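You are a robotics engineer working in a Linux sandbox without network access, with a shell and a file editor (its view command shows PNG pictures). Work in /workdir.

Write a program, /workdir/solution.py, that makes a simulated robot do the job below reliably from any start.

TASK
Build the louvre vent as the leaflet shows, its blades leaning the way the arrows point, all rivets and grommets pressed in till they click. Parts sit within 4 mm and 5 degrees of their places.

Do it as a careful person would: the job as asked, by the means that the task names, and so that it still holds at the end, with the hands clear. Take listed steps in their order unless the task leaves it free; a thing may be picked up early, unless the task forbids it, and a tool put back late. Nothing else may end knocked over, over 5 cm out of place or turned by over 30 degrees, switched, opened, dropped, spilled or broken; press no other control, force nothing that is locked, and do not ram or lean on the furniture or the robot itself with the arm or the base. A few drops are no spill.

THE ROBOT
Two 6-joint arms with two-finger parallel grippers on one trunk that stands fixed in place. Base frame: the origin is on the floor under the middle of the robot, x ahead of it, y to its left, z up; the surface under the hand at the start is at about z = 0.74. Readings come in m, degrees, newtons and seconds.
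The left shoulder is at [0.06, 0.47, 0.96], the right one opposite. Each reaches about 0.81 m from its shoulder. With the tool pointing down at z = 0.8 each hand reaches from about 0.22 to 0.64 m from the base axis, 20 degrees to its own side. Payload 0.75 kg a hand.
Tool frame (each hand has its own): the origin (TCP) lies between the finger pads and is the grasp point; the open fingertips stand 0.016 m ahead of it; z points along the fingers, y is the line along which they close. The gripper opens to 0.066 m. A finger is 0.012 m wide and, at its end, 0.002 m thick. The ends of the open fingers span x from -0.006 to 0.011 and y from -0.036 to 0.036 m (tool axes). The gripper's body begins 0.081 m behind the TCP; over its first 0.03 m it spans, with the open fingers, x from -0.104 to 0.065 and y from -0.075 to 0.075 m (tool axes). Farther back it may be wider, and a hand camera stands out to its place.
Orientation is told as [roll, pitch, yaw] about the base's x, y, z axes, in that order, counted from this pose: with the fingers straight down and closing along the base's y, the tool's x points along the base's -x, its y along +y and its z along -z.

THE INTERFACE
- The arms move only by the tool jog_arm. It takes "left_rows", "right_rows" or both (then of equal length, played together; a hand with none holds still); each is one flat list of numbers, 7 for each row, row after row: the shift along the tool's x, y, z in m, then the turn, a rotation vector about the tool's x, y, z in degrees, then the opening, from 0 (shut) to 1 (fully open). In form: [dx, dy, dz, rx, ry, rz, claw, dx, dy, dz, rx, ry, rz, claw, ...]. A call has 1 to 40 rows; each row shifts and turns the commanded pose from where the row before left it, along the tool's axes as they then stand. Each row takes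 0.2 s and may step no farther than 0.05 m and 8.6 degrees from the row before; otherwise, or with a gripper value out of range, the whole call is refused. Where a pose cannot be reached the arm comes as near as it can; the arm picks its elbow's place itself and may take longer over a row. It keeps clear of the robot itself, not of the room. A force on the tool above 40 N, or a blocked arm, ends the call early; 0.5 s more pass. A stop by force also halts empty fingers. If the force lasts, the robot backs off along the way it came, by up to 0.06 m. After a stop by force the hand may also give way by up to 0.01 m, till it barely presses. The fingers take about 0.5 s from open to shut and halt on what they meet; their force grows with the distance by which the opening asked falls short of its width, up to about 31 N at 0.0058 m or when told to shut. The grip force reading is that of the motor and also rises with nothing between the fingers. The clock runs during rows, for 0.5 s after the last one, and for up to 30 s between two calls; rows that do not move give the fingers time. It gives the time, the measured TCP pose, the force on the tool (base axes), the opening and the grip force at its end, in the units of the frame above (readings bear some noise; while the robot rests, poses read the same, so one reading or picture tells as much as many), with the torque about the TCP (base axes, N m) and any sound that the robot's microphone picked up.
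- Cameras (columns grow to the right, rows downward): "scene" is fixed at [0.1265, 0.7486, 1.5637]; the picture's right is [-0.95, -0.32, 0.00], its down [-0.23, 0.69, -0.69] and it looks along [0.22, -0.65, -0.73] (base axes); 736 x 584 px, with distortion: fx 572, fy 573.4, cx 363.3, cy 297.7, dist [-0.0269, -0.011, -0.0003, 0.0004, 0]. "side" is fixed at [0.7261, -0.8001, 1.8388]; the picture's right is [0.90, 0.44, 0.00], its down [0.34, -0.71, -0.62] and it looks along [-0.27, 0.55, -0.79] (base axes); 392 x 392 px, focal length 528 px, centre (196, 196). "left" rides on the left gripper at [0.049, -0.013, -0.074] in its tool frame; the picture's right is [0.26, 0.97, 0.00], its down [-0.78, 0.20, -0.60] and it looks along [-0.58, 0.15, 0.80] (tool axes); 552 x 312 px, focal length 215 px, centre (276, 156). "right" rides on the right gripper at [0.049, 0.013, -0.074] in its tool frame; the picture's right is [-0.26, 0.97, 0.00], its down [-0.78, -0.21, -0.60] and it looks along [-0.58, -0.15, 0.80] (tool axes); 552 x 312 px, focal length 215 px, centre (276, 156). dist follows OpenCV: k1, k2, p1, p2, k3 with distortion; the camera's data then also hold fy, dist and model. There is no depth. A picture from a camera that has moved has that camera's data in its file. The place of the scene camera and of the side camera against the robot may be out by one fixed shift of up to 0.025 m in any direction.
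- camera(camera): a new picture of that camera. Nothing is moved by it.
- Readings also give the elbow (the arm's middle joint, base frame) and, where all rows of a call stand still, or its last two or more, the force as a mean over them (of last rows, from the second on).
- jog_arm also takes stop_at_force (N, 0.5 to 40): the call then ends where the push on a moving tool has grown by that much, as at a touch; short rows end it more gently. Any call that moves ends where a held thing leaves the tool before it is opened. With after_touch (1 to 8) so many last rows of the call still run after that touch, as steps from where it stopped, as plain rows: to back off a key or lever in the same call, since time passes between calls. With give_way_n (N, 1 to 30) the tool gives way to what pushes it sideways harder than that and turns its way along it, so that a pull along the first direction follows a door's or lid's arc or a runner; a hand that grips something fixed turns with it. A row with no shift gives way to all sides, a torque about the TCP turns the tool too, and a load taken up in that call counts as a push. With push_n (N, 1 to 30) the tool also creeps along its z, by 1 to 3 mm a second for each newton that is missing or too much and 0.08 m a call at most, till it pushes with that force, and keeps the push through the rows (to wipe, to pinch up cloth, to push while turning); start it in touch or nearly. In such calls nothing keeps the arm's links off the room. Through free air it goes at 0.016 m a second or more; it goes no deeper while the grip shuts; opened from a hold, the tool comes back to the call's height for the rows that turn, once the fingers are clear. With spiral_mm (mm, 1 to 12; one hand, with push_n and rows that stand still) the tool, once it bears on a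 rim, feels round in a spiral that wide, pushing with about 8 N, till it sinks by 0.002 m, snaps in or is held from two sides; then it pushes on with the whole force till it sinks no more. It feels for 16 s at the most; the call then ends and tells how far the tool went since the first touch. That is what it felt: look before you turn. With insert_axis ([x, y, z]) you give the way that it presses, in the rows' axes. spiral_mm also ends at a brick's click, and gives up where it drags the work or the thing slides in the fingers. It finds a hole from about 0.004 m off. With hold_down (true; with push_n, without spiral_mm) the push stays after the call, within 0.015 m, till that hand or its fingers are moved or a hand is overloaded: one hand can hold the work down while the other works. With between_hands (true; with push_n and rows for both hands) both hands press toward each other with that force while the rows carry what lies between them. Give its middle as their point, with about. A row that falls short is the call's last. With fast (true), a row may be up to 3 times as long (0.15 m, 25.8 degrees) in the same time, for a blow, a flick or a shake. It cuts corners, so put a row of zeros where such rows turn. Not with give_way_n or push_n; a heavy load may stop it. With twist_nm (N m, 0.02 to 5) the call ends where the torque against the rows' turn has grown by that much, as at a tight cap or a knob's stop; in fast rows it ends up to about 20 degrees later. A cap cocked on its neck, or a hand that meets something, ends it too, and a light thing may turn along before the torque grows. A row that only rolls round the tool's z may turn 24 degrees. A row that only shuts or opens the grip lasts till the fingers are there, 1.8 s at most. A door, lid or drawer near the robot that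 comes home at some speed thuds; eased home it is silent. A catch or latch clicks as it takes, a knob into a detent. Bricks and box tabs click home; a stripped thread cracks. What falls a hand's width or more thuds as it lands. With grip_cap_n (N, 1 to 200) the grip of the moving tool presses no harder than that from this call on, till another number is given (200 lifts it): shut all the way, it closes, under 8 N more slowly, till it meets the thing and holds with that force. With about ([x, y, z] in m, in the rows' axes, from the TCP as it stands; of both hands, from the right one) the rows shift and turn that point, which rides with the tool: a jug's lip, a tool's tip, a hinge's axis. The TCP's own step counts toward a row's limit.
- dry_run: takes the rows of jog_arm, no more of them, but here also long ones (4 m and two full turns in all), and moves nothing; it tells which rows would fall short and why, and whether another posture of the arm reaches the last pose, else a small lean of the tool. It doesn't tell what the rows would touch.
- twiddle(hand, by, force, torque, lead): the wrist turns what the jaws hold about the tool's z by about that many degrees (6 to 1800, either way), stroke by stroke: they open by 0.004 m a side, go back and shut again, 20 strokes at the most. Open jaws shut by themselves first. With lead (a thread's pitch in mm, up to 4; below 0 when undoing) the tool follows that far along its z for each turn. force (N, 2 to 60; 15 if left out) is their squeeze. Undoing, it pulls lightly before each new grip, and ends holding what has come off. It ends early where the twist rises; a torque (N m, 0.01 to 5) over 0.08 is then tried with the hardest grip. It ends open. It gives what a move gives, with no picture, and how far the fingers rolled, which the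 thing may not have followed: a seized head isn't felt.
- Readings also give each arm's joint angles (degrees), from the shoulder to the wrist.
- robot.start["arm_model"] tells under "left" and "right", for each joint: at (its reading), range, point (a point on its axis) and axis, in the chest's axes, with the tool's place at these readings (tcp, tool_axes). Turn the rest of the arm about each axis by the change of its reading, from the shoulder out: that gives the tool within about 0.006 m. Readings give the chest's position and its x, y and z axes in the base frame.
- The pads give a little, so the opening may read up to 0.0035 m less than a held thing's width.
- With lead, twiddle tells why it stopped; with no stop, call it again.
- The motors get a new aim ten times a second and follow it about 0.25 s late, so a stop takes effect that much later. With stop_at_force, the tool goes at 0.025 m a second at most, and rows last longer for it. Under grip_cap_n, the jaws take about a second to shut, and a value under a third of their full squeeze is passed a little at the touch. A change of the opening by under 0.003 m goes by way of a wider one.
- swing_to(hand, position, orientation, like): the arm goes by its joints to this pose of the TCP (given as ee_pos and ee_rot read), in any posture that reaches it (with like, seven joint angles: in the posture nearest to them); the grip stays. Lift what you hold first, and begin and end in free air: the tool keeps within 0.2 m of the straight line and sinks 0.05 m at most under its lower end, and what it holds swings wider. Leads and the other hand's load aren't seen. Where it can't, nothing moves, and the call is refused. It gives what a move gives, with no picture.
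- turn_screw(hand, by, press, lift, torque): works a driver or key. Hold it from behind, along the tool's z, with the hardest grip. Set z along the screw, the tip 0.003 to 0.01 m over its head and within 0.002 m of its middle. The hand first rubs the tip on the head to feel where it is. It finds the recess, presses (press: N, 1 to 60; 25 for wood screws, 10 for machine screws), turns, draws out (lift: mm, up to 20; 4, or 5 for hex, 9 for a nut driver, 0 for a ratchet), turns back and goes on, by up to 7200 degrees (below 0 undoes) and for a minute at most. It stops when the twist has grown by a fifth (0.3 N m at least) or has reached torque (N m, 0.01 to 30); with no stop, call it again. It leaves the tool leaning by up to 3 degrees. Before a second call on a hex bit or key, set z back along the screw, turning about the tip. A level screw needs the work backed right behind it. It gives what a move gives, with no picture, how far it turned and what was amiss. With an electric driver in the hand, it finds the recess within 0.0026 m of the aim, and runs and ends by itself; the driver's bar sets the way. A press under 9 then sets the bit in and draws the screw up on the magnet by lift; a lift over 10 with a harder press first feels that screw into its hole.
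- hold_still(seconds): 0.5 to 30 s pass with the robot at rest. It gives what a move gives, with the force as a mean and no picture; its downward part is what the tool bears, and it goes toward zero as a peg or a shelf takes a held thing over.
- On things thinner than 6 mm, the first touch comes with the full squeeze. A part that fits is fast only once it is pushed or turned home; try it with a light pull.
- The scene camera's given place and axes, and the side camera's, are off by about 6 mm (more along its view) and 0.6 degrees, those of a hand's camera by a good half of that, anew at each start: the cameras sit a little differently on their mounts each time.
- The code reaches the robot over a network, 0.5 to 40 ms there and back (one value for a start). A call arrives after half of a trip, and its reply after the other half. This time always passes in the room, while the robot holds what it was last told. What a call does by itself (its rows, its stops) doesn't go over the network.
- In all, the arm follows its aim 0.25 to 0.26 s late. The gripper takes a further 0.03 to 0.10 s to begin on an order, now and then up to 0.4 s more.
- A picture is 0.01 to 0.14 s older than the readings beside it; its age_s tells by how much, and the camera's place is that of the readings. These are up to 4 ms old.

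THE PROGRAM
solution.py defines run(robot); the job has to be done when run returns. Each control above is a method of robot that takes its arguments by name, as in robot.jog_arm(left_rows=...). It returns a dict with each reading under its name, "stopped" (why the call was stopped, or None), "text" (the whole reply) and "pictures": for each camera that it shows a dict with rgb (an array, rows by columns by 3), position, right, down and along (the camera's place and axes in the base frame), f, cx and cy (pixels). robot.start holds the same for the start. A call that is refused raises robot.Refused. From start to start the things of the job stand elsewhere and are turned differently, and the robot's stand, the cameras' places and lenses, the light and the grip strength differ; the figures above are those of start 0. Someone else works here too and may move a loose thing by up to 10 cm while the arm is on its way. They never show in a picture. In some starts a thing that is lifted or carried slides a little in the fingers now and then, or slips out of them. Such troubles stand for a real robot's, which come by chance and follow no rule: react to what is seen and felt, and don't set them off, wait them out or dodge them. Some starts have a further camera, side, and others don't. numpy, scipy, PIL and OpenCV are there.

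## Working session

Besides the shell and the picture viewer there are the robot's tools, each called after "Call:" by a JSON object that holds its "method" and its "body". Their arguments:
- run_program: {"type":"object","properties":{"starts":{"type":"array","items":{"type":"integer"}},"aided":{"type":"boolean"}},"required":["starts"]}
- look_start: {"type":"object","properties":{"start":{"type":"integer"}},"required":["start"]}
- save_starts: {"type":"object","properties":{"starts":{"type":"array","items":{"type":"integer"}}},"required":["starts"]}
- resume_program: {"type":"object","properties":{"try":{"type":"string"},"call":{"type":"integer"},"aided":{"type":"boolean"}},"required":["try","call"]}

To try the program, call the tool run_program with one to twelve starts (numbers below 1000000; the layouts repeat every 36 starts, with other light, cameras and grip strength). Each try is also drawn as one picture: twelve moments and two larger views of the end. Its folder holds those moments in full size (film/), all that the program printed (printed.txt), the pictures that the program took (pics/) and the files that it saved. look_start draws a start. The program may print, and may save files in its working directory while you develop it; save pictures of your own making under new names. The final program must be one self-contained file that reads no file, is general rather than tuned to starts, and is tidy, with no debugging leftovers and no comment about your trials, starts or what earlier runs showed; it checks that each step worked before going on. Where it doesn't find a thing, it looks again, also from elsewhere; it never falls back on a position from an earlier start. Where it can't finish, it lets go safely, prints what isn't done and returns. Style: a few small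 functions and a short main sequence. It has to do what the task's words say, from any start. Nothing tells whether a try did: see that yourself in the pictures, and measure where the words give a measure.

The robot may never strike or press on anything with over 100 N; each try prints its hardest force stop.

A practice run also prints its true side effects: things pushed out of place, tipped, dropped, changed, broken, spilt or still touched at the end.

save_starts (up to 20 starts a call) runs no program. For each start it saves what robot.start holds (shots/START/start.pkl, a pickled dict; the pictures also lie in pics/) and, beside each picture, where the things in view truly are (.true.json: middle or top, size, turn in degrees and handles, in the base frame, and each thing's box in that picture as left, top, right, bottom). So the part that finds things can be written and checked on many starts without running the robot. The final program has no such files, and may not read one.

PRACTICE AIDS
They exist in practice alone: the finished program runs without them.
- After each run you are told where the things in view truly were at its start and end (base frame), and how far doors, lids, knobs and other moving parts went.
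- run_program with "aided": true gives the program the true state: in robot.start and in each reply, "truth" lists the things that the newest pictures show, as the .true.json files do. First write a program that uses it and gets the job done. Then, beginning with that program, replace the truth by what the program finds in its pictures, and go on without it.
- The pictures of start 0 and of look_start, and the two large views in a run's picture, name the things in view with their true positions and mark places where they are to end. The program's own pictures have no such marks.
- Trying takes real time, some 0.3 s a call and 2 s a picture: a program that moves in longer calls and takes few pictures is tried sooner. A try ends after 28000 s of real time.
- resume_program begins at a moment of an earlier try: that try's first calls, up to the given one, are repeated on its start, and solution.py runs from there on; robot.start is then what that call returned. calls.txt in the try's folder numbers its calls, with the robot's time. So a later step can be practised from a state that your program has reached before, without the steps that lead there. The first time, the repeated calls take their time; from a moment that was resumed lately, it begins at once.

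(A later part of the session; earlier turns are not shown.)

View /workdir/tmp/a.png

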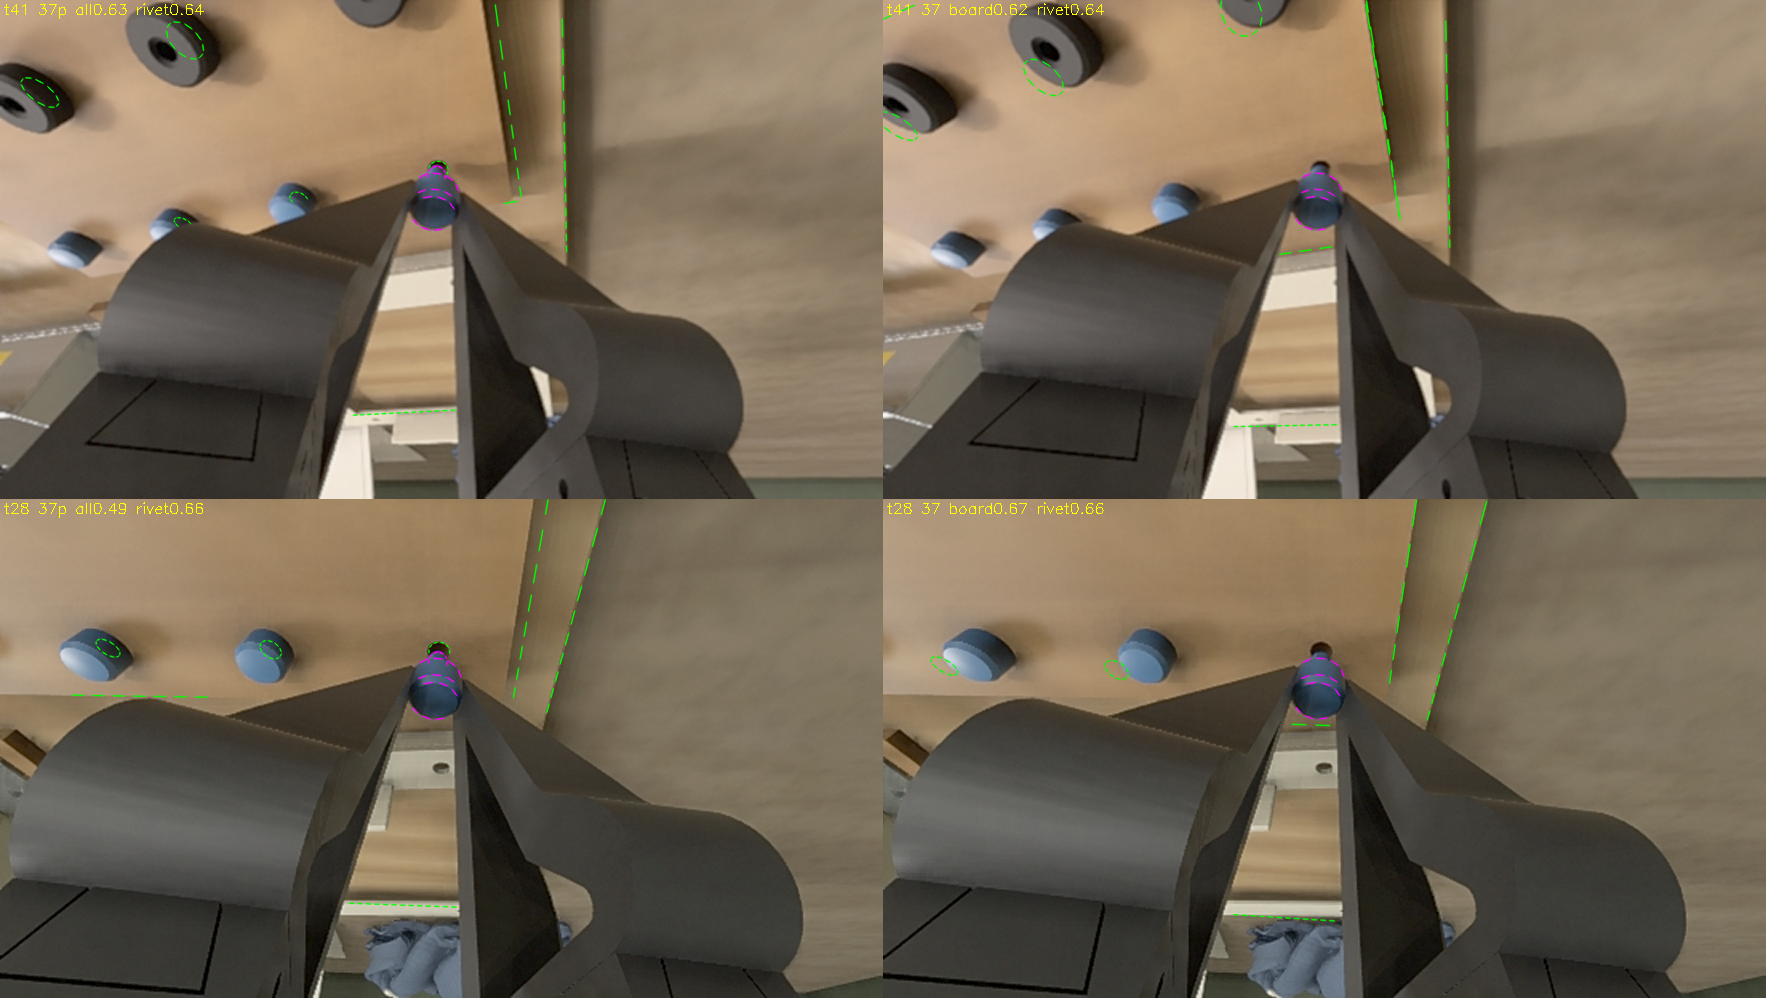

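```bash
cd /workdir; ls; wc -l src/*.py; cat src/a_geom.py src/c_match.py
```

```text
P.pkl
arm0.py
att.py
ba0.pkl
ba0.py
ba1.py
blk.sh
body.py
build.py
cams34.pkl
cl.py
crop.py
debug.py
dev.py
dims.py
drift.py
dv.py
e1.py
e2.py
e3.py
e4.py
ed.py
fake.py
fing.py
fr.py
fr2.py
fr3.py
fr4.py
fr5.py
geo.py
jq.py
kin.py
lg.sh
loc6.pkl
model0.py
mont.py
offl.py
pics
replay.py
runs
sh.py
shots
show.py
snapid.py
solution.py
src
start0
summ.py
t.py
t1.py
t10.py
t11.py
t12.py
t13.py
t14.py
t15.py
t16.py
t17.py
t18.py
t19.py
t2.py
t20.py
t21.py
t22.py
t23.py
t24.py
t25.py
t26.py
t27.py
t28.py
t29.py
t3.py
t30.py
t31.py
t4.py
t5.py
t6.py
t7.py
t8.py
t9.py
tmp
tr.py
truth.py
v34
zoom.py
   77 src/a_geom.py
  170 src/c_match.py
   86 src/d_kin.py
  135 src/e_shapes.py
  174 src/f_belief.py
  162 src/g_arm.py
  120 src/h_cell.py
  171 src/i_find.py
  386 src/j_hold.py
  106 src/k_main.py
 1587 total
import itertools
from collections import Counter, namedtuple

import cv2
import numpy as np
from scipy.spatial.transform import Rotation

MM = 1e-3
DEG = np.pi / 180
X, Y, Z = np.eye(3)
SIGNS = list(itertools.product((-1, 1), repeat=2))


# ---------------------------------------------------------------- poses

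def unit(v):
    return np.asarray(v, float) / np.linalg.norm(v)


def turn(vector):
    return Rotation.from_rotvec(vector).as_matrix()


def pose(place=(0, 0, 0), axes=np.eye(3)):
    T = np.eye(4)
    T[:3, :3], T[:3, 3] = axes, place
    return T


def shift(x=0.0, y=0.0, z=0.0):
    return pose((x, y, z))


def spin(axis, degrees):
    return pose(axes=turn(np.asarray(axis) * degrees * DEG))


def inv(T):
    return pose(-T[:3, :3].T @ T[:3, 3], T[:3, :3].T)


def carry(T, points):
    return np.asarray(points) @ T[:3, :3].T + T[:3, 3]


def nudge(twist):
    """The pose made of a shift and a rotation vector."""
    return pose(twist[:3], turn(twist[3:]))


def gap(A, B):
    """The shift and rotation vector that lead from pose A to pose B, in A's axes."""
    D = inv(A) @ B
    return np.r_[D[:3, 3], Rotation.from_matrix(D[:3, :3]).as_rotvec()]


def adjoint(T):
    """Takes a small twist from the frame T into the frame that T is given in."""
    R = T[:3, :3]
    return np.block([[R, np.cross(T[:3, 3], R.T).T], [np.zeros((3, 3)), R]])


def moved_doubt(T, doubt):
    return adjoint(T) @ doubt @ adjoint(T).T


def doubt_of(mm, degrees):
    """A pose's covariance from its spreads along and about the axes."""
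    return np.diag(np.r_[np.ones(3) * mm * MM, np.ones(3) * degrees * DEG] ** 2)


def heading(v):
    return np.arctan2(v[1], v[0]) / DEG


def wrap(degrees, period=360):
    return (degrees + period / 2) % period - period / 2


# ---------------------------------------------------------------- matching outlines to pictures

FOCAL, CENTRE, SIZE = 215.3, np.array([275.5, 155.5]), (552, 312)


def project(points):
    return FOCAL * points[..., :2] / np.maximum(points[..., 2:], 1e-3) + CENTRE


class Shape:
    """A rigid thing: the short straight pieces of its edges, and boxes that hide what is behind them."""

    def __init__(self):
        self.edges, self.boxes = np.zeros((0, 2, 3)), np.zeros((0, 2, 3))

    def path(self, points, closed=False, piece=8):
        points = np.array(points, float)
        for a, b in zip(points, np.roll(points, -1, 0) if closed else points[1:]):
            cuts = np.linspace(a, b, int(np.linalg.norm(b - a) / piece) + 2) * MM
            self.edges = np.r_[self.edges, np.stack([cuts[:-1], cuts[1:]], 1)]
        return self

    def rect(self, xs, ys, z):
        return self.path([(xs[i], ys[j], z) for i, j in ((0, 0), (0, 1), (1, 1), (1, 0))], closed=True)

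    def ring(self, x, y, z, radius):
        angles = np.arange(10) * np.pi / 5
        return self.path([(x + 1.04 * radius * np.cos(a), y + 1.04 * radius * np.sin(a), z) for a in angles], closed=True)

    def solid(self, xs, ys, zs):
        self.boxes = np.r_[self.boxes, [np.sort([xs, ys, zs]).T * MM]]
        return self

    def block(self, xs, ys, zs):
        for x, y in itertools.product(xs, ys):
            self.path([(x, y, zs[0]), (x, y, zs[1])])
        return self.rect(xs, ys, zs[0]).rect(xs, ys, zs[1]).solid(xs, ys, zs)

    def outline(self, eye):
        """The pieces that the shape itself does not hide from this place."""
        return self.edges[~self.hides(eye, self.edges.mean(1))]

    def surface(self):
        """Points along the edges of the shape's boxes."""
        shares = [share for share in itertools.product(np.linspace(0, 1, 5), repeat=3) if np.isin(share, (0, 1)).sum() > 1]
        return np.concatenate([low + np.array(shares) * (high - low) for low, high in self.boxes])

    def distance(self, points):
        """How far the nearest of these points lies from the shape's boxes."""
        outside = np.maximum(self.boxes[:, 0] - points[:, None], points[:, None] - self.boxes[:, 1])
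        return (np.linalg.norm(np.maximum(outside, 0), axis=2) + np.minimum(outside.max(2), 0)).min()

    def hides(self, eye, points):
        """Which points lie behind this shape, as seen from the eye."""
        rays = (points - eye + 1e-12)[:, None]
        a, b = (self.boxes[:, 0] + 1e-4 - eye) / rays, (self.boxes[:, 1] - 1e-4 - eye) / rays
        enter, leave = np.minimum(a, b).max(2), np.maximum(a, b).min(2)
        return ((enter < leave) & (leave > 0) & (enter < 0.992)).any(1)


def in_sight(shape, T, others):
    """The pieces that show of a shape at the camera-frame pose T, with other shapes at their poses round it."""
    edges = shape.outline(inv(T)[:3, 3])
    edges = edges[(np.abs(project(carry(T, edges.mean(1))) - CENTRE) < CENTRE + 50).all(1)]
    for other, place in others:
        edges = edges[~other.hides(inv(place)[:3, 3], carry(inv(place) @ T, edges.mean(1)))]
    return edges


class Probes:
    """Edge evidence in a picture, sampled across each piece of an outline."""

    def __init__(self, image, blocked, edges, T, reach):
        ends = carry(T, edges)
        middle = ends.mean(1)
        pixel, along = project(middle), np.diff(project(ends), axis=1)[:, 0]
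        length = np.linalg.norm(along, axis=1)
        keep = np.flatnonzero((ends[..., 2].min(1) > 0.015) & (length > 1.5) & (pixel > 1).all(1) & (pixel < np.subtract(SIZE, 2)).all(1))
        keep = keep[~blocked[tuple(pixel[keep].round().astype(int).T[::-1])]]
        self.reach, self.count = reach, len(keep)
        if not self.count:
            return
        self.pixel, middle, along, length = pixel[keep], middle[keep], along[keep], length[keep]
        self.normal = along[:, ::-1] * [1, -1] / length[:, None]
        self.weight = np.minimum(1, length / 10)
        slope = FOCAL / middle[:, 2:] * np.c_[self.normal, -(self.normal * middle[:, :2]).sum(1) / middle[:, 2]] @ T[:3, :3]
        self.jacobian = np.c_[slope, np.cross(edges[keep].mean(1), slope)]
        self.evidence = self.sample(image, blocked, along)

    def sample(self, image, blocked, along):
        """Log odds of an edge at each half pixel across each piece."""
        across = np.arange(-2 * self.reach - 1, 2 * self.reach + 2) / 2
        grid = (self.pixel[:, None, None] + np.linspace(-0.4, 0.4, 5)[:, None, None] * along[:, None, None]
                + across[:, None] * self.normal[:, None, None]).astype(np.float32).reshape(-1, len(across), 2)
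        strips = cv2.remap(image, grid, None, cv2.INTER_CUBIC, borderMode=cv2.BORDER_REPLICATE).reshape(self.count, 5, -1, 3).mean(1)
        unseen = cv2.remap(blocked.view(np.uint8), grid[2::5], None, cv2.INTER_NEAREST, borderValue=1)[:, 1:-1] > 0
        strength = np.linalg.norm(strips[:, 2:] - strips[:, :-2], axis=2)
        nearby = cv2.dilate(strength, np.ones((1, 5)))
        odds = np.minimum(strength / 0.03, 6) ** 1.5 * (strength / (nearby + 1e-6)) ** 4
        return np.where(unseen, 0, np.log((0.3 + odds) / (0.6 + cv2.blur(odds, (41, 1), borderType=cv2.BORDER_REFLECT))))

    def score(self, twists, table):
        spot = np.clip(2 * (twists @ self.jacobian.T + self.reach) + 0.5, 0, 4 * self.reach).astype(int)
        return table[np.arange(self.count), spot] @ self.weight

    def search(self, doubt, random):
        """The twist, within its doubt, that lays most pieces on edges: a swarm that narrows step by step."""
        root, stiffness = np.linalg.cholesky(doubt), np.linalg.inv(doubt)
        sight = (self.jacobian.T * self.weight) @ self.jacobian / self.weight.sum()
        swarm, blur = random.standard_normal((5000, 6)) @ root.T, self.reach / 5
        while True:
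            width = 2 * int(blur) + 1
            table = cv2.GaussianBlur(cv2.dilate(self.evidence, np.ones((1, width))), (0, 0), blur + 0.3, sigmaY=1e-3)
            merit = 0.3 * self.score(swarm, table) - (0.5 if blur < 0.5 else 0.1) * (swarm @ stiffness * swarm).sum(1)
            best = swarm[np.argsort(-merit)[:200]]
            if blur < 0.5:
                return best[0]
            step = np.linalg.cholesky(np.linalg.inv(4 * stiffness + 3 * sight / blur ** 2))
            swarm, blur = np.r_[best, np.repeat(best, 6, 0) + random.standard_normal((1200, 6)) @ step.T], blur * 0.72

    def nearest_edges(self):
        """For each piece, the offset of the edge next to it and how far to trust it."""
        across = np.arange(-2 * self.reach, 2 * self.reach + 1) / 2
        belief = np.exp(self.evidence - 0.5 * (across / 1.0) ** 2) * (self.evidence > 0)
        peak = across[belief.argmax(1)]
        belief = belief * (np.abs(across - peak[:, None]) < 1.1)
        total = belief.sum(1)
        return belief @ across / (total + 1e-9), self.weight * total / (total + 2)


def match(image, blocked, edges, prior, doubt):
    """Fits an outline's camera-frame pose. Gives the pose, its doubt and the share of edges that were found."""
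    T, left, random = prior, doubt + doubt_of(0.01, 0.01), np.random.default_rng(0)
    doubt = left
    for round_ in range(5):
        probes = Probes(image, blocked, edges, T, 4)
        if probes.count < 8:
            return prior, doubt, 0.0
        if round_ < 2:
            spread = np.sqrt(np.percentile((probes.jacobian @ left * probes.jacobian).sum(1), 70))
            probes = Probes(image, blocked, edges, T, int(np.clip(3 * spread + 2, 4, 45)))
            T, left = T @ nudge(probes.search(left, random)), left / 9 + doubt_of(0.2, 0.05)
            continue
        offset, trust = probes.nearest_edges()
        weighted, stiffness = probes.jacobian.T * trust, np.linalg.inv(doubt)
        left = np.linalg.inv(stiffness + weighted @ probes.jacobian)
        T = T @ nudge(left @ (weighted @ offset + stiffness @ gap(T, prior)))
    return T, left, trust.sum() / (probes.weight.sum() + 1.5 + len(edges) / 150)


def edge_image(rgb):
    """Log brightness and two colour ratios, in which edges weigh alike under any light."""
    red, green, blue = np.log(cv2.GaussianBlur(rgb.astype(np.float32), (0, 0), 0.6) + 14).transpose(2, 0, 1)
    return np.dstack([(red + green + blue) / 3, 1.4 * (red - blue), 1.4 * (green - (red + blue) / 2)])


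def sweep(image, blocked, shape, poses):
    """Scores many camera-frame poses by how well the shape's edges run along those of the picture."""
    slope = cv2.Sobel(image, -1, 1, 0) + 1j * cv2.Sobel(image, -1, 0, 1)
    field = np.where(blocked, 0, (slope ** 2).sum(2) / ((np.abs(slope) ** 2).sum(2) + 0.3 ** 2))
    field = np.pad(cv2.GaussianBlur(field.real, (0, 0), 2) + 1j * cv2.GaussianBlur(field.imag, (0, 0), 2), 1)
    edges, scores = shape.edges[::len(shape.edges) // 150 + 1].astype(np.float32), []
    for batch in np.array_split(poses.astype(np.float32), len(poses) // 2000 + 1):
        ends = project((edges.reshape(-1, 3) @ batch[:, :3, :3].transpose(0, 2, 1) + batch[:, None, :3, 3]).reshape(len(batch), -1, 2, 3))
        column, row = np.clip(ends.mean(2) + 1.5, 0, np.add(SIZE, 1)).astype(int).transpose(2, 0, 1)
        along = (ends[:, :, 1] - ends[:, :, 0]) @ [1, -1j] + 1e-9
        scores.append(-(field[row, column] * (along / np.abs(along)) ** 2).real.mean(1))
    return np.concatenate(scores)
```

```bash
cd /workdir; cat src/d_kin.py src/e_shapes.py
```

```text
# ---------------------------------------------------------------- the arm's geometry

SHOULDERS = {"left": np.array([0.06, 0.47, 0.96]), "right": np.array([0.06, -0.47, 0.96])}
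UPPER, FORE, HAND, BEND = 0.30585, 0.3, 0.2, 11.227 * DEG
DOWN = np.diag([-1.0, 1.0, -1.0])
LOWEST, HIGHEST = np.array([[-100, -70, 22, -110, 14, -170], [100, 66, 160, 110, 120, 170]]) * DEG
FRICTION, FRICTION_PER_SAG = np.array([0.14, 0.54, 0.39, 0.1, 0.22, 0.2]) * DEG, np.array([0, 0.44, 0, 0, 0, 0])
STIFFNESS = np.array([145, 350, 330, 70, 300, 40])
SAG_PER_LEVER = np.array([0, 2.95, 1.25, 6.5, 2, 0]) * DEG
MOUNTS = {"left": nudge(np.r_[np.array([48.63, -12.87, -73.52]) * MM, np.array([-31.18, -23.98, 72.41]) * DEG]),
          "right": nudge(np.r_[np.array([48.58, 12.83, -74.2]) * MM, np.array([-25.67, -33.38, 100.76]) * DEG])}
FULL_OPENING, FINGERTIP = 66.2 * MM, np.array([3.7, 0, 15]) * MM
BODY_POINTS = MM * np.array([point for spans in (((-20, 0, 20), np.linspace(-75, 75, 13), (-65, -85)),
                                                 ((35, 50, 65), np.linspace(-25, 25, 5), (-64, -85)),
                                                 (range(-104, -30, 14), np.linspace(-25, 25, 5), (-85, -125)),
                                                 ((-50, 50), (-45, 0, 45), (-170, -200, -235))) for point in itertools.product(*spans)])


def chain(hand, q):
    """The tool's pose at the joint angles q, and how it moves (in its own axes) with each joint."""
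    side = 1 if hand == "right" else -1
    T, joints = pose(SHOULDERS[hand]), []
    for axis, angle, length in zip((side * Z, Y, Y, side * Z, Y, side * Z), q + [0, BEND, -BEND, 0, 0, 0], (0, UPPER, FORE, 0, HAND, 0)):
        joints.append((T[:3, 3], T[:3, :3] @ axis))
        T = T @ pose(axes=turn(axis * angle)) @ shift(z=length)
    places, axes = np.array(joints).transpose(1, 0, 2)
    return T, np.c_[np.cross(axes, T[:3, 3] - places) @ T[:3, :3], axes @ T[:3, :3]].T


def joints_for(hand, T):
    """The elbow-up joint angles for a tool pose; the arm is straight if the pose is too far."""
    side = 1 if hand == "right" else -1
    wrist = carry(T, -HAND * Z) - SHOULDERS[hand]
    elbow = np.arccos(np.clip((wrist @ wrist - UPPER ** 2 - FORE ** 2) / (2 * UPPER * FORE), -1, 1))
    waist = np.arctan2(wrist[1], wrist[0])
    shoulder = np.arctan2(np.hypot(*wrist[:2]), wrist[2]) - np.arctan2(FORE * np.sin(elbow), UPPER + FORE * np.cos(elbow))
    W = (turn(waist * Z) @ turn((shoulder + elbow) * Y)).T @ T[:3, :3]
    roll, pitch, twist = np.arctan2(W[1, 2], W[0, 2]), np.arccos(np.clip(W[2, 2], -1, 1)), np.arctan2(W[2, 1], -W[2, 0])
    return np.array([side * waist, shoulder - BEND, elbow + BEND, side * roll, pitch, side * twist])


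def hand_pose(place, yaw=0, lean=0, toward=0):
    """Fingers down and turned by yaw, then leaning by so many degrees so that they point to the heading toward."""
    across = np.array([np.sin(toward * DEG), -np.cos(toward * DEG), 0])
    return pose(place, turn(across * lean * DEG) @ turn(Z * yaw * DEG) @ DOWN)


def sag(hand, q):
    """How far the arm's weight draws each joint from its command."""
    T, jacobian = chain(hand, q)
    return -SAG_PER_LEVER * (jacobian.T @ np.r_[T[2, :3], np.cross([-0.01, 0, -0.11], T[2, :3])])


def finger_corners(opening, side):
    """One finger's cross sections, from the tip to its root."""
    sections = ((15, -1.2, 8.6, 0, 2), (0, -6.5, 11.5, 1.5, 10), (-20, -14, 16, 3.6, 20.5),
                (-42, -21.7, 20.5, 5.8, 32), (-52, -24, 30, 7, 38), (-62, -25, 30, 7, 38))
    return np.array([[(x * MM, side * (opening / 2 + y * MM), z * MM) for x in section[:2] for y in section[2:]] for z, *section in sections])


def hand_points(opening):
    """Points on the fingers, the gripper's body, its cameras and the wrist."""
    fingers = np.array([finger_corners(opening, side) for side in (-1, 1)])
    between = [fingers[:, :-1] + np.diff(fingers, axis=1) * share for share in np.arange(4) / 4]
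    return np.r_[np.reshape(between, (-1, 3)), BODY_POINTS]


def finger_outline(opening):
    """The edges of both fingers, as the hand's camera sees them when they are open."""
    outline = Shape()
    for side in (-1, 1):
        for line in (((-17.4, 4.5, -30), (-1.2, 0, 15), (8.6, 0, 15)), ((8.6, 1.9, 15), (15.8, 16.9, -20)),
                     ((-7.7, 4.5, -30), (2, 2.1, -2.1), (8, 4.5, -30))):
            outline.path([(x, side * (opening / MM / 2 + y), z) for x, y, z in line], piece=4)
    return outline.edges


def finger_mask(mount, opening):
    mask = np.zeros(SIZE[::-1], np.uint8)
    for side in (-1, 1):
        pixels = project(carry(inv(mount), finger_corners(opening, side)))
        for pair in zip(pixels, pixels[1:]):
            cv2.fillConvexPoly(mask, cv2.convexHull(np.concatenate(pair).round().astype(np.int32)), 1)
    return cv2.dilate(mask, np.ones((5, 5), np.uint8)) > 0


# ---------------------------------------------------------------- the kit's shapes (mm; x away from the robot, z up from each foot)

TABLE, PLATE, FOOT, RIM, SLOT_LEAN = -12, 14, 10, 62, 36.5


def at(x, y, z):
    return shift(x * MM, y * MM, z * MM)


def robot_shape():
    """The robot's platform with the arms' feet and the space between them, in the base frame."""
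    robot = Shape().solid((-200, 190), (-650, 650), (760, 840)).solid((-200, 110), (-560, 560), (840, 960))
    for s in (-1, 1):
        robot.solid((-40, 150), (s * 380, s * 560), (840, 1000))
    return robot


def hand_shape():
    """A nearly shut hand with its cameras and its wrist, in the tool's frame."""
    hand = Shape().solid((-8, 12), (-15, 15), (15, -5)).solid((-16, 17), (-27, 27), (-5, -25)).solid((-25, 30), (-46, 46), (-25, -63))
    hand.solid((-20, 20), (-75, 75), (-63, -85)).solid((20, 65), (-25, 25), (-63, -85))
    return hand.solid((-104, -20), (-25, 25), (-85, -125)).solid((-35, 35), (-40, 40), (-85, -235))


def table_shape():
    """The table, the leaflet that leans on it and room for whatever else lies there, round the board's first place."""
    table = Shape().solid((-270, 500), (-900, 900), (-50, TABLE))
    heights = (TABLE, -4, 8, 26, 60, 100, 150, 200, 250, 310)
    for low, high in zip(heights, heights[1:]):
        table.solid((177 + 0.58 * low, 450), (-310, 150), (TABLE, high))
    return table.solid((200, 450), (-900, 900), (TABLE, 50)).solid((-270, 500), (-900, -415), (TABLE, 40))


def board_shape():
    board = Shape().block((-245, 124), (-399, 399), (TABLE, 0))
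    board.block((-225, -130), (166.7, 381), (0, PLATE))
    for k in range(4):
        board.ring(-150, 189.9 + 55 * k, PLATE, 3.3).ring(-205, 189.9 + 55 * k, PLATE, 4.4)
    for s in (-1, 1):
        board.block((-230, -135), (s * 47.8, s * 61.8), (0, 14)).block((-235, -50), (-285 + s * 62.3, -285 + s * 76.8), (0, 14))
    for s, t in SIGNS:
        board.path([(s * x, t * y, 7.7) for x, y in ((64, 139), (64, 150.7), (98, 150.7), (98, 113.6), (86.5, 113.6))])
        board.solid((s * 64, s * 98), (t * 139, t * 150.7), (0, 7.7)).solid((s * 86.5, s * 98), (t * 113.6, t * 150.7), (0, 7.7))
    return board


def housing_shape():
    """With its arrows pointing to -x."""
    housing = Shape().rect((-103.4, 103.4), (-94.8, 94.8), RIM).rect((-81.4, 81.4), (-91.5, 91.5), RIM)
    housing.rect((-67.8, 67.8), (-77.4, 77.4), FOOT).rect((-67.8, 67.8), (-77.4, 77.4), 7)
    for s in (-1, 1):
        housing.solid((s * 81.4, s * 84.5), (-94.8, 94.8), (0, RIM)).solid((-84.5, 84.5), (s * 91.5, s * 94.8), (0, RIM))
        housing.solid((s * 81.4, s * 103.4), (-94.8, 94.8), (59, RIM)).solid((-85.6, 85.6), (s * 91.5, s * 138.2), (0, FOOT))
        housing.solid((s * 67.8, s * 81.4), (-91.5, 91.5), (7, FOOT)).solid((-81.4, 81.4), (s * 77.4, s * 91.5), (7, FOOT))
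        housing.rect((-85.6, 85.6), (s * 94.8, s * 138.2), FOOT).rect((-24.8, 24.8), (s * 106.1, s * 129.6), FOOT)
        arrow = ((21.5, 0), (2, 9.3), (2, 3.2), (-21.3, 3.2), (-21.3, -3.2), (2, -3.2), (2, -9.3))
        housing.path([(-x, s * 117.9 + y, FOOT) for x, y in arrow], closed=True)
        housing.path([(s * 84.5, -94.8, 0), (s * 84.5, 94.8, 0)])
    for s, t in SIGNS:
        housing.ring(s * 55, t * 122, FOOT, 4.3).ring(s * 94, t * 62, RIM, 2.9).path([(s * 84.5, t * 94.8, FOOT), (s * 84.5, t * 94.8, 59)])
    return housing


def comb_shape():
    """Lengthwise along y, with the tops of its slots leaning to -y."""
    outline, slope = [(-77.5, 0), (-80.7, 3), (-80.7, 46.2)], np.tan(SLOT_LEAN * DEG)
    for y in -71.4 + 23.95 * np.arange(6):
        outline += [(y, 46.2), (y + 27.6 * slope, 18.6), (y + 27.6 * slope + 4, 18.6), (y + 6, 43.5), (y + 6, 46.2)]
    outline += [(80.7, 46.2), (80.7, 3), (77.5, 0)]
    comb = Shape().solid((-5.3, 5.3), (-80.7, 80.7), (0, 46.2))
    for x in (-5.3, 5.3):
        comb.path([(x, y, z) for y, z in outline], closed=True)
    for y in [y for y, z in outline if z > 46]:
        comb.path([(-5.3, y, 46.2), (5.3, y, 46.2)])
    return comb


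def blade_shape():
    """Lengthwise along y, standing on the edge that has the ears."""
    blade = Shape().solid((-1.3, 1.3), (-90, 90), (0, 30.5)).solid((-1.3, 1.3), (-72, 72), (0, 46.3))
    half = [(90, 0), (90, 30.5), (72, 30.5), (72, 46.3)]
    for x in (-1.3, 1.3):
        blade.path([(x, y, z) for y, z in half] + [(x, -y, z) for y, z in half[::-1]], closed=True)
    return blade


def screen_shape():
    screen = Shape().rect((-76.5, 76.5), (-90.2, 90.2), 3).solid((-76.5, 76.5), (-90.2, 90.2), (0, 3))
    for s in (-1, 1):
        screen.rect((-66, 66), (s * 6.6, s * 79.5), 3)
    return screen.block((-19.5, 19.5), (-5.6, 5.6), (3, 17.5))


def frame_shape():
    frame = Shape().block((78.5, 82.6), (-37.3, 37.3), (12, 36))
    frame.rect((-106, 106), (-98, 98), 12).rect((-106, 106), (-98, 98), 0.7).rect((-78.2, 78.2), (-74, 74), 12).rect((-78.2, 78.2), (-74, 74), 9.7)
    for s in (-1, 1):
        frame.solid((s * 78.2, s * 106), (-98, 98), (9.7, 12)).solid((-106, 106), (s * 74, s * 98), (9.7, 12))
        frame.solid((-106, 106), (s * 96, s * 98), (0.7, 12)).solid((s * 104, s * 106), (-98, 98), (0.7, 12))
    for s, t in SIGNS:
        frame.ring(s * 93.7, t * 61.7, 12, 3.5)
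    return frame


class Pin(Shape):
    """A round head with a bevelled top on a tapered stem; its origin lies under the head."""

    def __init__(self, radius, height, bevel, stem_radius, stem, bore=0):
        super().__init__()
        self.radius, self.height, self.stem, self.bore = radius, height, stem, bore
        self.profiles = (((radius, 0), (radius, height - bevel[1]), (radius - bevel[0], height)),
                         ((stem_radius - 0.8, -stem), (stem_radius, 1.5 - stem), (stem_radius, 0)))
        for r, zs in ((radius, (0, height)), (stem_radius, (-stem, 0))):
            self.solid((-0.85 * r, 0.85 * r), (-0.85 * r, 0.85 * r), zs)

    def outline(self, eye):
        """The rims and flanks that show from this place."""
        outline, facing, away, up = Shape(), np.arctan2(eye[1], eye[0]), np.hypot(*eye[:2]) / MM, eye[2] / MM
        for profile in self.profiles:
            flanks = [np.arccos(np.clip((r + (R - r) / (H - h) * (up - h)) / away, -1, 1)) for (r, h), (R, H) in zip(profile, profile[1:])]
            halves = [np.pi * (up < profile[0][1]), *flanks, np.pi * (up > profile[-1][1])]
            for (r, z), half in zip(profile, np.maximum(halves[:-1], halves[1:])):
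                angles = facing + np.linspace(-half, half, int(half * np.sqrt(r)) + 3)
                outline.path(np.c_[1.02 * r * np.cos(angles), 1.02 * r * np.sin(angles), z + 0 * angles])
            for ends, half, side in [(profile[k:k + 2], flanks[k], side) for k in (0, 1) for side in (-1, 1) if 0 < flanks[k] < np.pi]:
                outline.path([(r * np.cos(facing + side * half), r * np.sin(facing + side * half), z) for r, z in ends], piece=4)
        if self.bore and up > self.height:
            outline.ring(0, 0, self.height, self.bore)
        middles = outline.edges.mean(1)
        rays = middles[:, None] + np.linspace(0.5, 25, 30)[:, None] * MM * unit(eye)
        inside = (np.hypot(rays[..., 0], rays[..., 1]) < self.radius * MM) & (np.abs(rays[..., 2] / MM - self.height / 2) < self.height / 2)
        on_stem = (middles[:, 2] < 1e-6) & (np.hypot(*middles.T[:2]) < 0.7 * self.radius * MM)
        return outline.edges[~(inside.any(1) & on_stem)]
```

```bash
cd /workdir; cat src/f_belief.py src/g_arm.py
```

```text
# ---------------------------------------------------------------- what is known, and how surely

SEEN, FOUND, CLEAR = 0.47, 0.55, 0.63
HAND_SHAPE = hand_shape()


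class Belief:
    """A Kalman filter over unknowns of six numbers each: poses, and the errors of joint readings."""

    def __init__(self):
        self.guesses, self.doubt = [], np.zeros((0, 0))

    def linearise(self, function):
        T, slopes = function(), np.zeros((6, len(self.doubt)))
        for guess in self.guesses:
            value = guess.value
            guess.bump(np.arange(1, 7) * 1e-4)
            matters = np.abs(function() - T).max() > 1e-9
            for k in range(6 * matters):
                guess.value = value
                guess.bump(np.eye(6)[k] * 1e-5)
                slopes[:, guess.slot.start + k] = gap(T, function()) / 1e-5
            guess.value = value
        return T, slopes

    def update(self, slopes, before, change, after):
        """Takes in that a pose with these slopes moved by change, and its doubt from before to after."""
        gain = self.doubt @ slopes.T @ np.linalg.inv(before)
        self.doubt = self.doubt - gain @ (before - after) @ gain.T
        self.doubt = (self.doubt + self.doubt.T) / 2
        for guess in self.guesses:
            guess.bump(gain[guess.slot] @ change)

    def measure(self, function, T, noise):
        """Takes in that the pose function() was found to be T."""
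        prior, slopes = self.linearise(function)
        before = slopes @ self.doubt @ slopes.T + doubt_of(0.2, 0.1)
        share = before @ np.linalg.inv(before + noise)
        self.update(slopes, before, share @ gap(prior, T), before - share @ before)

    def widened(self, slack):
        """The doubt if some guesses had shifted unnoticed, each within its slack."""
        doubt = self.doubt.copy()
        for guess, more in slack:
            doubt[guess.slot, guess.slot] += more
        return doubt


class Guess:
    def __init__(self, belief, value, doubt):
        self.belief, self.slot = belief, slice(len(belief.doubt), len(belief.doubt) + 6)
        belief.guesses.append(self)
        belief.doubt = np.pad(belief.doubt, (0, 6))
        self.reset(value, doubt)

    def reset(self, value, doubt):
        self.value = value
        self.fade(0, doubt)

    def fade(self, keep, doubt):
        self.belief.doubt[self.slot] *= keep
        self.belief.doubt[:, self.slot] *= keep
        self.belief.doubt[self.slot, self.slot] += doubt

    def bump(self, change):
        self.value = self.value + change if self.value.ndim == 1 else self.value @ nudge(change)


class Thing:
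    """Something with a shape. Its place is told in the frame of what carries it: another thing, a hand or the room."""

    def __init__(self, cell, name, shape, carrier, place, doubt):
        self.name, self.shape, self.carrier, self.place = name, shape, carrier, Guess(cell.belief, place, doubt)
        cell.things.append(self)

    def pose(self):
        return self.carrier.pose() @ self.place.value if self.carrier else self.place.value

    def hand_over(self, carrier, doubt, place=None):
        self.place.reset(inv(carrier.pose()) @ self.pose() if place is None else place, doubt)
        self.carrier = carrier

    def loosen(self, mm, degrees, about=np.eye(4)):
        self.place.fade(1, moved_doubt(about, doubt_of(mm, degrees)))


class View:
    """One picture from a hand's camera."""

    def __init__(self, arm):
        picture = arm.cell.robot.camera(camera=arm.hand)["pictures"][arm.hand]
        axes = Rotation.from_matrix(np.array([picture[key] for key in ("right", "down", "along")]).T).as_matrix()
        arm.note(pose(picture["position"], axes) @ inv(MOUNTS[arm.hand]))
        self.arm, self.cell, self.image = arm, arm.cell, edge_image(picture["rgb"])
        self.blocked, self.located = finger_mask(arm.mount.value, arm.opening), False

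    def place_of(self, thing):
        return inv(self.arm.eye()) @ thing.pose()

    def outline(self, thing, T):
        """The pieces of a thing's edges that should show if it has the pose T in the room."""
        others = [(other.shape, other.pose()) for other in self.cell.things if other.carrier and other is not thing]
        others, to_camera = others + [(HAND_SHAPE, self.arm.other().pose())], inv(self.arm.eye())
        return in_sight(thing.shape, to_camera @ T, [(shape, to_camera @ place) for shape, place in others])

    def odds(self, thing, T):
        """Log odds of the picture's edges if a thing has the pose T in the room."""
        probes = Probes(self.image, self.blocked, self.outline(thing, T), inv(self.arm.eye()) @ T, 4)
        return probes.weight @ probes.evidence[:, 6:11].max(1) if probes.count else 0

    def fit(self, outline, function, slack=(), size_doubt=0.0):
        """Matches an outline that is expected at the camera-frame pose function(), and learns from it. Gives the quality, or 0.

        If the match is not clear, it is tried again with the slack, and that fit is taken if it is much better.
        Blur makes a small thing look a little larger or smaller, so its size then says little about its distance."""
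        belief, best, lesson, bar = self.cell.belief, 0, None, SEEN
        prior, slopes = belief.linearise(function)
        ray = np.r_[inv(prior)[:3, 3] * size_doubt, 0, 0, 0]
        for doubt in [belief.doubt] + [belief.widened(slack)] * bool(slack):
            before = slopes @ doubt @ slopes.T + doubt_of(0.2, 0.1) + np.outer(ray, ray)
            T, after, quality = match(self.image, self.blocked, outline, prior, before)
            if quality > bar:
                best, lesson, belief.doubt = quality, (before, gap(prior, T), after), doubt
            if quality > CLEAR:
                break
            bar = max(0.6, quality + 0.11)
        if lesson:
            belief.update(slopes, *lesson)
        return best

    def sees(self, thing, *slack):
        return self.fit(self.outline(thing, thing.pose()), lambda: self.place_of(thing), slack, 0.04 * isinstance(thing.shape, Pin))

    def locate(self):
        """Learns where the camera is from all the landmarks and the resting grommets at once."""
        board = self.cell.board
        things = self.cell.landmarks + [grommet for grommet in self.cell.grommets if grommet.carrier in self.cell.landmarks]
        whole = np.concatenate([carry(inv(board.pose()) @ thing.pose(), self.outline(thing, thing.pose())) for thing in things])
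        self.located = self.fit(whole, lambda: self.place_of(board), [(self.arm.flex, doubt_of(5, 1))]) > 0
        return self.located

    def best_of(self, thing, poses, doubt):
        """The quality and the fitted pose of the best of some poses in the room."""
        fits = [match(self.image, self.blocked, self.outline(thing, T), inv(self.arm.eye()) @ T, doubt) for T in poses]
        return max(((quality, self.arm.eye() @ T) for T, _, quality in fits), key=lambda fit: fit[0], default=(0, None))

    def likeliest(self, shape, poses, count):
        """A few unlike ones out of very many poses in the room."""
        order, chosen = np.argsort(-sweep(self.image, self.blocked, shape, inv(self.arm.eye()) @ poses)), []
        while len(order) and len(chosen) < count:
            chosen.append(poses[order[0]])
            order = order[np.abs(poses[order] - chosen[-1])[:, :3].reshape(-1, 12) @ np.tile([0.05, 0.05, 0.05, 1], 3) > 0.02]
        return chosen

    def blobs(self, height, tint, least):
        """Points at a height (mm) over the board where something small has more of this tint than what is round it, strongest first."""
        xs, ys = np.meshgrid(np.arange(-0.3, 0.25, 0.002), np.arange(-0.44, 0.6, 0.002))
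        points = carry(self.cell.board.pose(), np.dstack([xs, ys, np.full_like(xs, height * MM)]))
        pixels = project(carry(inv(self.arm.eye()), points)).astype(np.float32)
        tone = cv2.remap(self.image @ np.float32(tint), pixels, None, cv2.INTER_LINEAR, borderMode=cv2.BORDER_REPLICATE)
        tone, unseen = cv2.GaussianBlur(tone, (0, 0), 1.7), cv2.remap(self.blocked.view(np.uint8), pixels, None, cv2.INTER_NEAREST, borderValue=1)
        around = np.sort([np.roll(tone, (round(10 * np.sin(a)), round(10 * np.cos(a))), (0, 1)) for a in np.arange(10) * np.pi / 5], 0)
        score = np.where(unseen | (tone < least), 0, tone - around[-3])
        peaks = (score > 0.55) & (score == cv2.dilate(score, np.ones((13, 13))))
        return points[peaks][np.argsort(-(score + tone)[peaks])]


def flat_places(middle, reach, yaws, step=0.006):
    """A grid of poses round the pose middle, shifted and turned in the level plane."""
    shifts = [shift(x, y) for x in np.arange(-reach[0], reach[0] + 1e-6, step) for y in np.arange(-reach[1], reach[1] + 1e-6, step)]
    turned = [pose(middle[:3, 3], turn(Z * yaw * DEG) @ middle[:3, :3]) for yaw in yaws]
    return (np.array(shifts)[:, None] @ np.array(turned)).reshape(-1, 4, 4)


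# ---------------------------------------------------------------- moving an arm

class Trouble(Exception):
    """A step did not go as it should."""


def raised(T, mm):
    return shift(z=mm * MM) @ T


class Arm:
    def __init__(self, cell, hand):
        self.cell, self.hand, self.side = cell, hand, 1 if hand == "left" else -1
        self.claw, self.parked, self.adrift = 1.0, False, True
        self.q = self.held = self.undo = self.view = None
        self.bias = np.zeros(6)
        self.offsets = Guess(cell.belief, np.zeros(6), np.diag((np.array([1.2, 0.6, 0.8, 3, 1.5, 1.8]) * DEG) ** 2))
        self.flex = Guess(cell.belief, np.zeros(6), doubt_of(0.8, 0.2))
        self.mount = Guess(cell.belief, MOUNTS[hand], doubt_of(3, 0.35))
        self.read(cell.robot.start)
        self.aim = chain(hand, self.q)[0]

    def other(self):
        return self.cell.arms[self.hand == "left"]

    def read(self, reply):
        axes = Rotation.from_euler("xyz", reply[self.hand + "_ee_rot"], degrees=True).as_matrix() @ DOWN
        self.note(pose(reply[self.hand + "_ee_pos"], axes))
        self.opening, self.force = reply[self.hand + "_opening"], np.array(reply[self.hand + "_wrist_force"])

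    def note(self, T):
        """Takes a reading of the tool's pose. What was learnt of the arm's flex fades as its posture changes."""
        q = joints_for(self.hand, T)
        keep = 1 if self.q is None else np.exp(-np.abs(q - self.q) @ [2, 2, 1.5, 1, 1, 0.7])
        self.q, self.flex.value = q, self.flex.value * keep
        self.flex.fade(keep, (1 - keep ** 2) * doubt_of(0.7, 0.2) + (1 - keep) ** 3 * doubt_of(2.5, 0.5))

    def pose(self, q=None):
        """Where the tool truly is when the joints read q."""
        return chain(self.hand, (self.q if q is None else q) + self.offsets.value)[0] @ nudge(self.flex.value)

    def eye(self):
        return self.pose() @ self.mount.value

    def joints(self, T):
        return joints_for(self.hand, T @ inv(nudge(self.flex.value))) - self.offsets.value

    def margin(self, T):
        """Degrees that the joints have to spare at this pose."""
        q = self.joints(T)
        return np.minimum(q - LOWEST, HIGHEST - q).min() / DEG

    def room(self, T, opening=None, ignore=()):
        """The gap in mm between the hand, with what it holds, and everything else."""
        points = hand_points(self.opening if opening is None else opening)
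        if self.held and self.held not in ignore:
            points = np.r_[points, carry(self.held.place.value, self.held.shape.surface())]
        return self.cell.clearance(carry(T, points), ignore) / MM

    def command(self, q):
        return chain(self.hand, np.clip(q - sag(self.hand, q), LOWEST - 4 * DEG, HIGHEST + 3.7 * DEG))[0]

    def swing(self, q):
        """Goes to these joint readings through free air, and so makes the commanded pose known."""
        T = self.command(q)
        self.cell.call("swing_to", hand=self.hand, position=T[:3, 3].tolist(), like=np.insert(q / DEG, 2, 0).tolist(),
                       orientation=Rotation.from_matrix(T[:3, :3] @ DOWN).as_euler("xyz", degrees=True).tolist())
        self.aim, self.adrift = T, False

    def send(self, aims):
        """Plays commanded poses, one a row."""
        rows = []
        for T in aims:
            step = gap(self.aim, T)
            for left in range(int(max(np.linalg.norm(step[:3]) / 0.047, np.linalg.norm(step[3:]) / DEG / 8.4)) + 1, 0, -1):
                step = gap(self.aim, T) / left
                rows.append([*step[:3], *step[3:] / DEG, self.claw])
                self.aim = self.aim @ nudge(step)
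        for first in range(0, len(rows), 40):
            reply = self.cell.call("jog_arm", **{self.hand + "_rows": np.ravel(rows[first:first + 40]).tolist()})
            if reply["stopped"] or "short by" in reply["text"]:
                self.aim, self.adrift = chain(self.hand, self.q)[0], True
                raise Trouble(f"the {self.hand} arm was stopped")

    def follow(self, path, push=None):
        """Runs through joint readings, leading each joint by its friction and by what the push (N) needs.

        Without a push the way is free, so the arm learns its bias from where it ends, and then rests."""
        T, jacobian = chain(self.hand, self.q)
        effort = 0 if push is None else jacobian[:3].T @ (push @ T[:3, :3]) / STIFFNESS
        ways = np.clip((np.diff([self.q, *path], axis=0) + effort) / (0.05 * DEG), -1, 1)
        aims = [self.command(q + effort + self.bias + way * (FRICTION + FRICTION_PER_SAG * np.abs(sag(self.hand, q)))) for q, way in zip(path, ways)]
        self.send(aims + [aims[-1]] + (push is None) * [aims[-1], self.command(path[-1] + self.bias)])
        if push is None:
            miss = np.clip(path[-1] - self.q, -0.4 * DEG, 0.4 * DEG) * [0.25, 0.25, 0.2, 0.1, 0.2, 0.1]
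            self.bias = np.clip(self.bias + miss, -0.7 * DEG, 0.7 * DEG)

    def line(self, start, end, speed):
        way = gap(start, end)
        count = int(max(np.linalg.norm(way[:3]), np.linalg.norm(way[3:]) / 4) / (0.2 * speed)) + 1
        return [np.clip(self.joints(start @ nudge(way * share)), LOWEST - 3 * DEG, HIGHEST + 2 * DEG) for share in np.arange(1, count + 1) / count]

    def glide(self, T, speed=0.06, push=None):
        self.follow(self.line(self.pose(), T, speed), push)

    def relax(self):
        self.send([self.command(self.q + self.bias)])

    def error(self, T):
        """How far the fingertips are from a pose, in mm; the height counts less."""
        way = carry(T, FINGERTIP) - carry(self.pose(), FINGERTIP)
        return max(np.linalg.norm(way * [1, 1, 0.6]), 0.07 * np.linalg.norm(gap(self.pose(), T)[3:])) / MM

    def settle(self, T, within, tries=6):
        """Corrects the pose in free air till it is within so many mm."""
        for attempt in range(tries):
            if self.error(T) < within * (1 + attempt / 8):
                break
            self.glide(T)
            if self.force[2] > 20:
                self.glide(raised(self.pose(), 10))
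                raise Trouble(f"the {self.hand} hand met something")

    def move(self, T):
        """Goes up, across and down to a pose, as low as is safe."""
        start = self.pose()
        for height in max(start[2, 3], T[2, 3]) + np.arange(0, 0.2, 0.02):
            ends = [shift(z=height - end[2, 3]) @ end for end in (start, T)]
            first, last = [np.clip(self.joints(end), LOWEST, HIGHEST) for end in ends]
            count = int(np.abs((last - first) / DEG / [3, 3, 5, 7, 7, 7.5]).max() * 1.2) + 1
            across = [first + (last - first) * share for share in np.interp(np.arange(1, count + 1) / count, (0, 0.15, 0.85, 1), (0, 0.08, 0.92, 1))]
            if all(self.room(self.pose(q)) > 15 for q in across):
                break
        if self.adrift:
            self.glide(ends[0])
            self.swing(first)
        self.bias = self.bias * [0, 0.7, 0.3, 0, 0, 0]
        self.follow(self.line(self.pose(), ends[0], 0.1) + across + self.line(ends[1], T, 0.1))

    def park(self):
        if not self.parked:
            self.move(hand_pose((0.34, self.side * 0.42, 0.98), -self.side * 10, 10))
        self.parked = True

    def travel(self, T):
        self.other().park()
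        self.parked = False
        self.move(T)

    def grip(self, width):
        self.claw = float(np.clip(width * MM / FULL_OPENING, 0, 1))
        self.send([self.aim] * 3)

    def look(self, *things):
        """Takes a picture and finds the camera's place by the fixed things. Tells how well these things are seen."""
        self.view = View(self)
        self.view.locate()
        for landmark in self.cell.landmarks[2:]:
            landmark in things or self.view.sees(landmark)
        return min([self.view.sees(thing, (self.flex, doubt_of(3, 0.5)), (thing.place, doubt_of(1.5, 0.5))) for thing in things], default=0)
```

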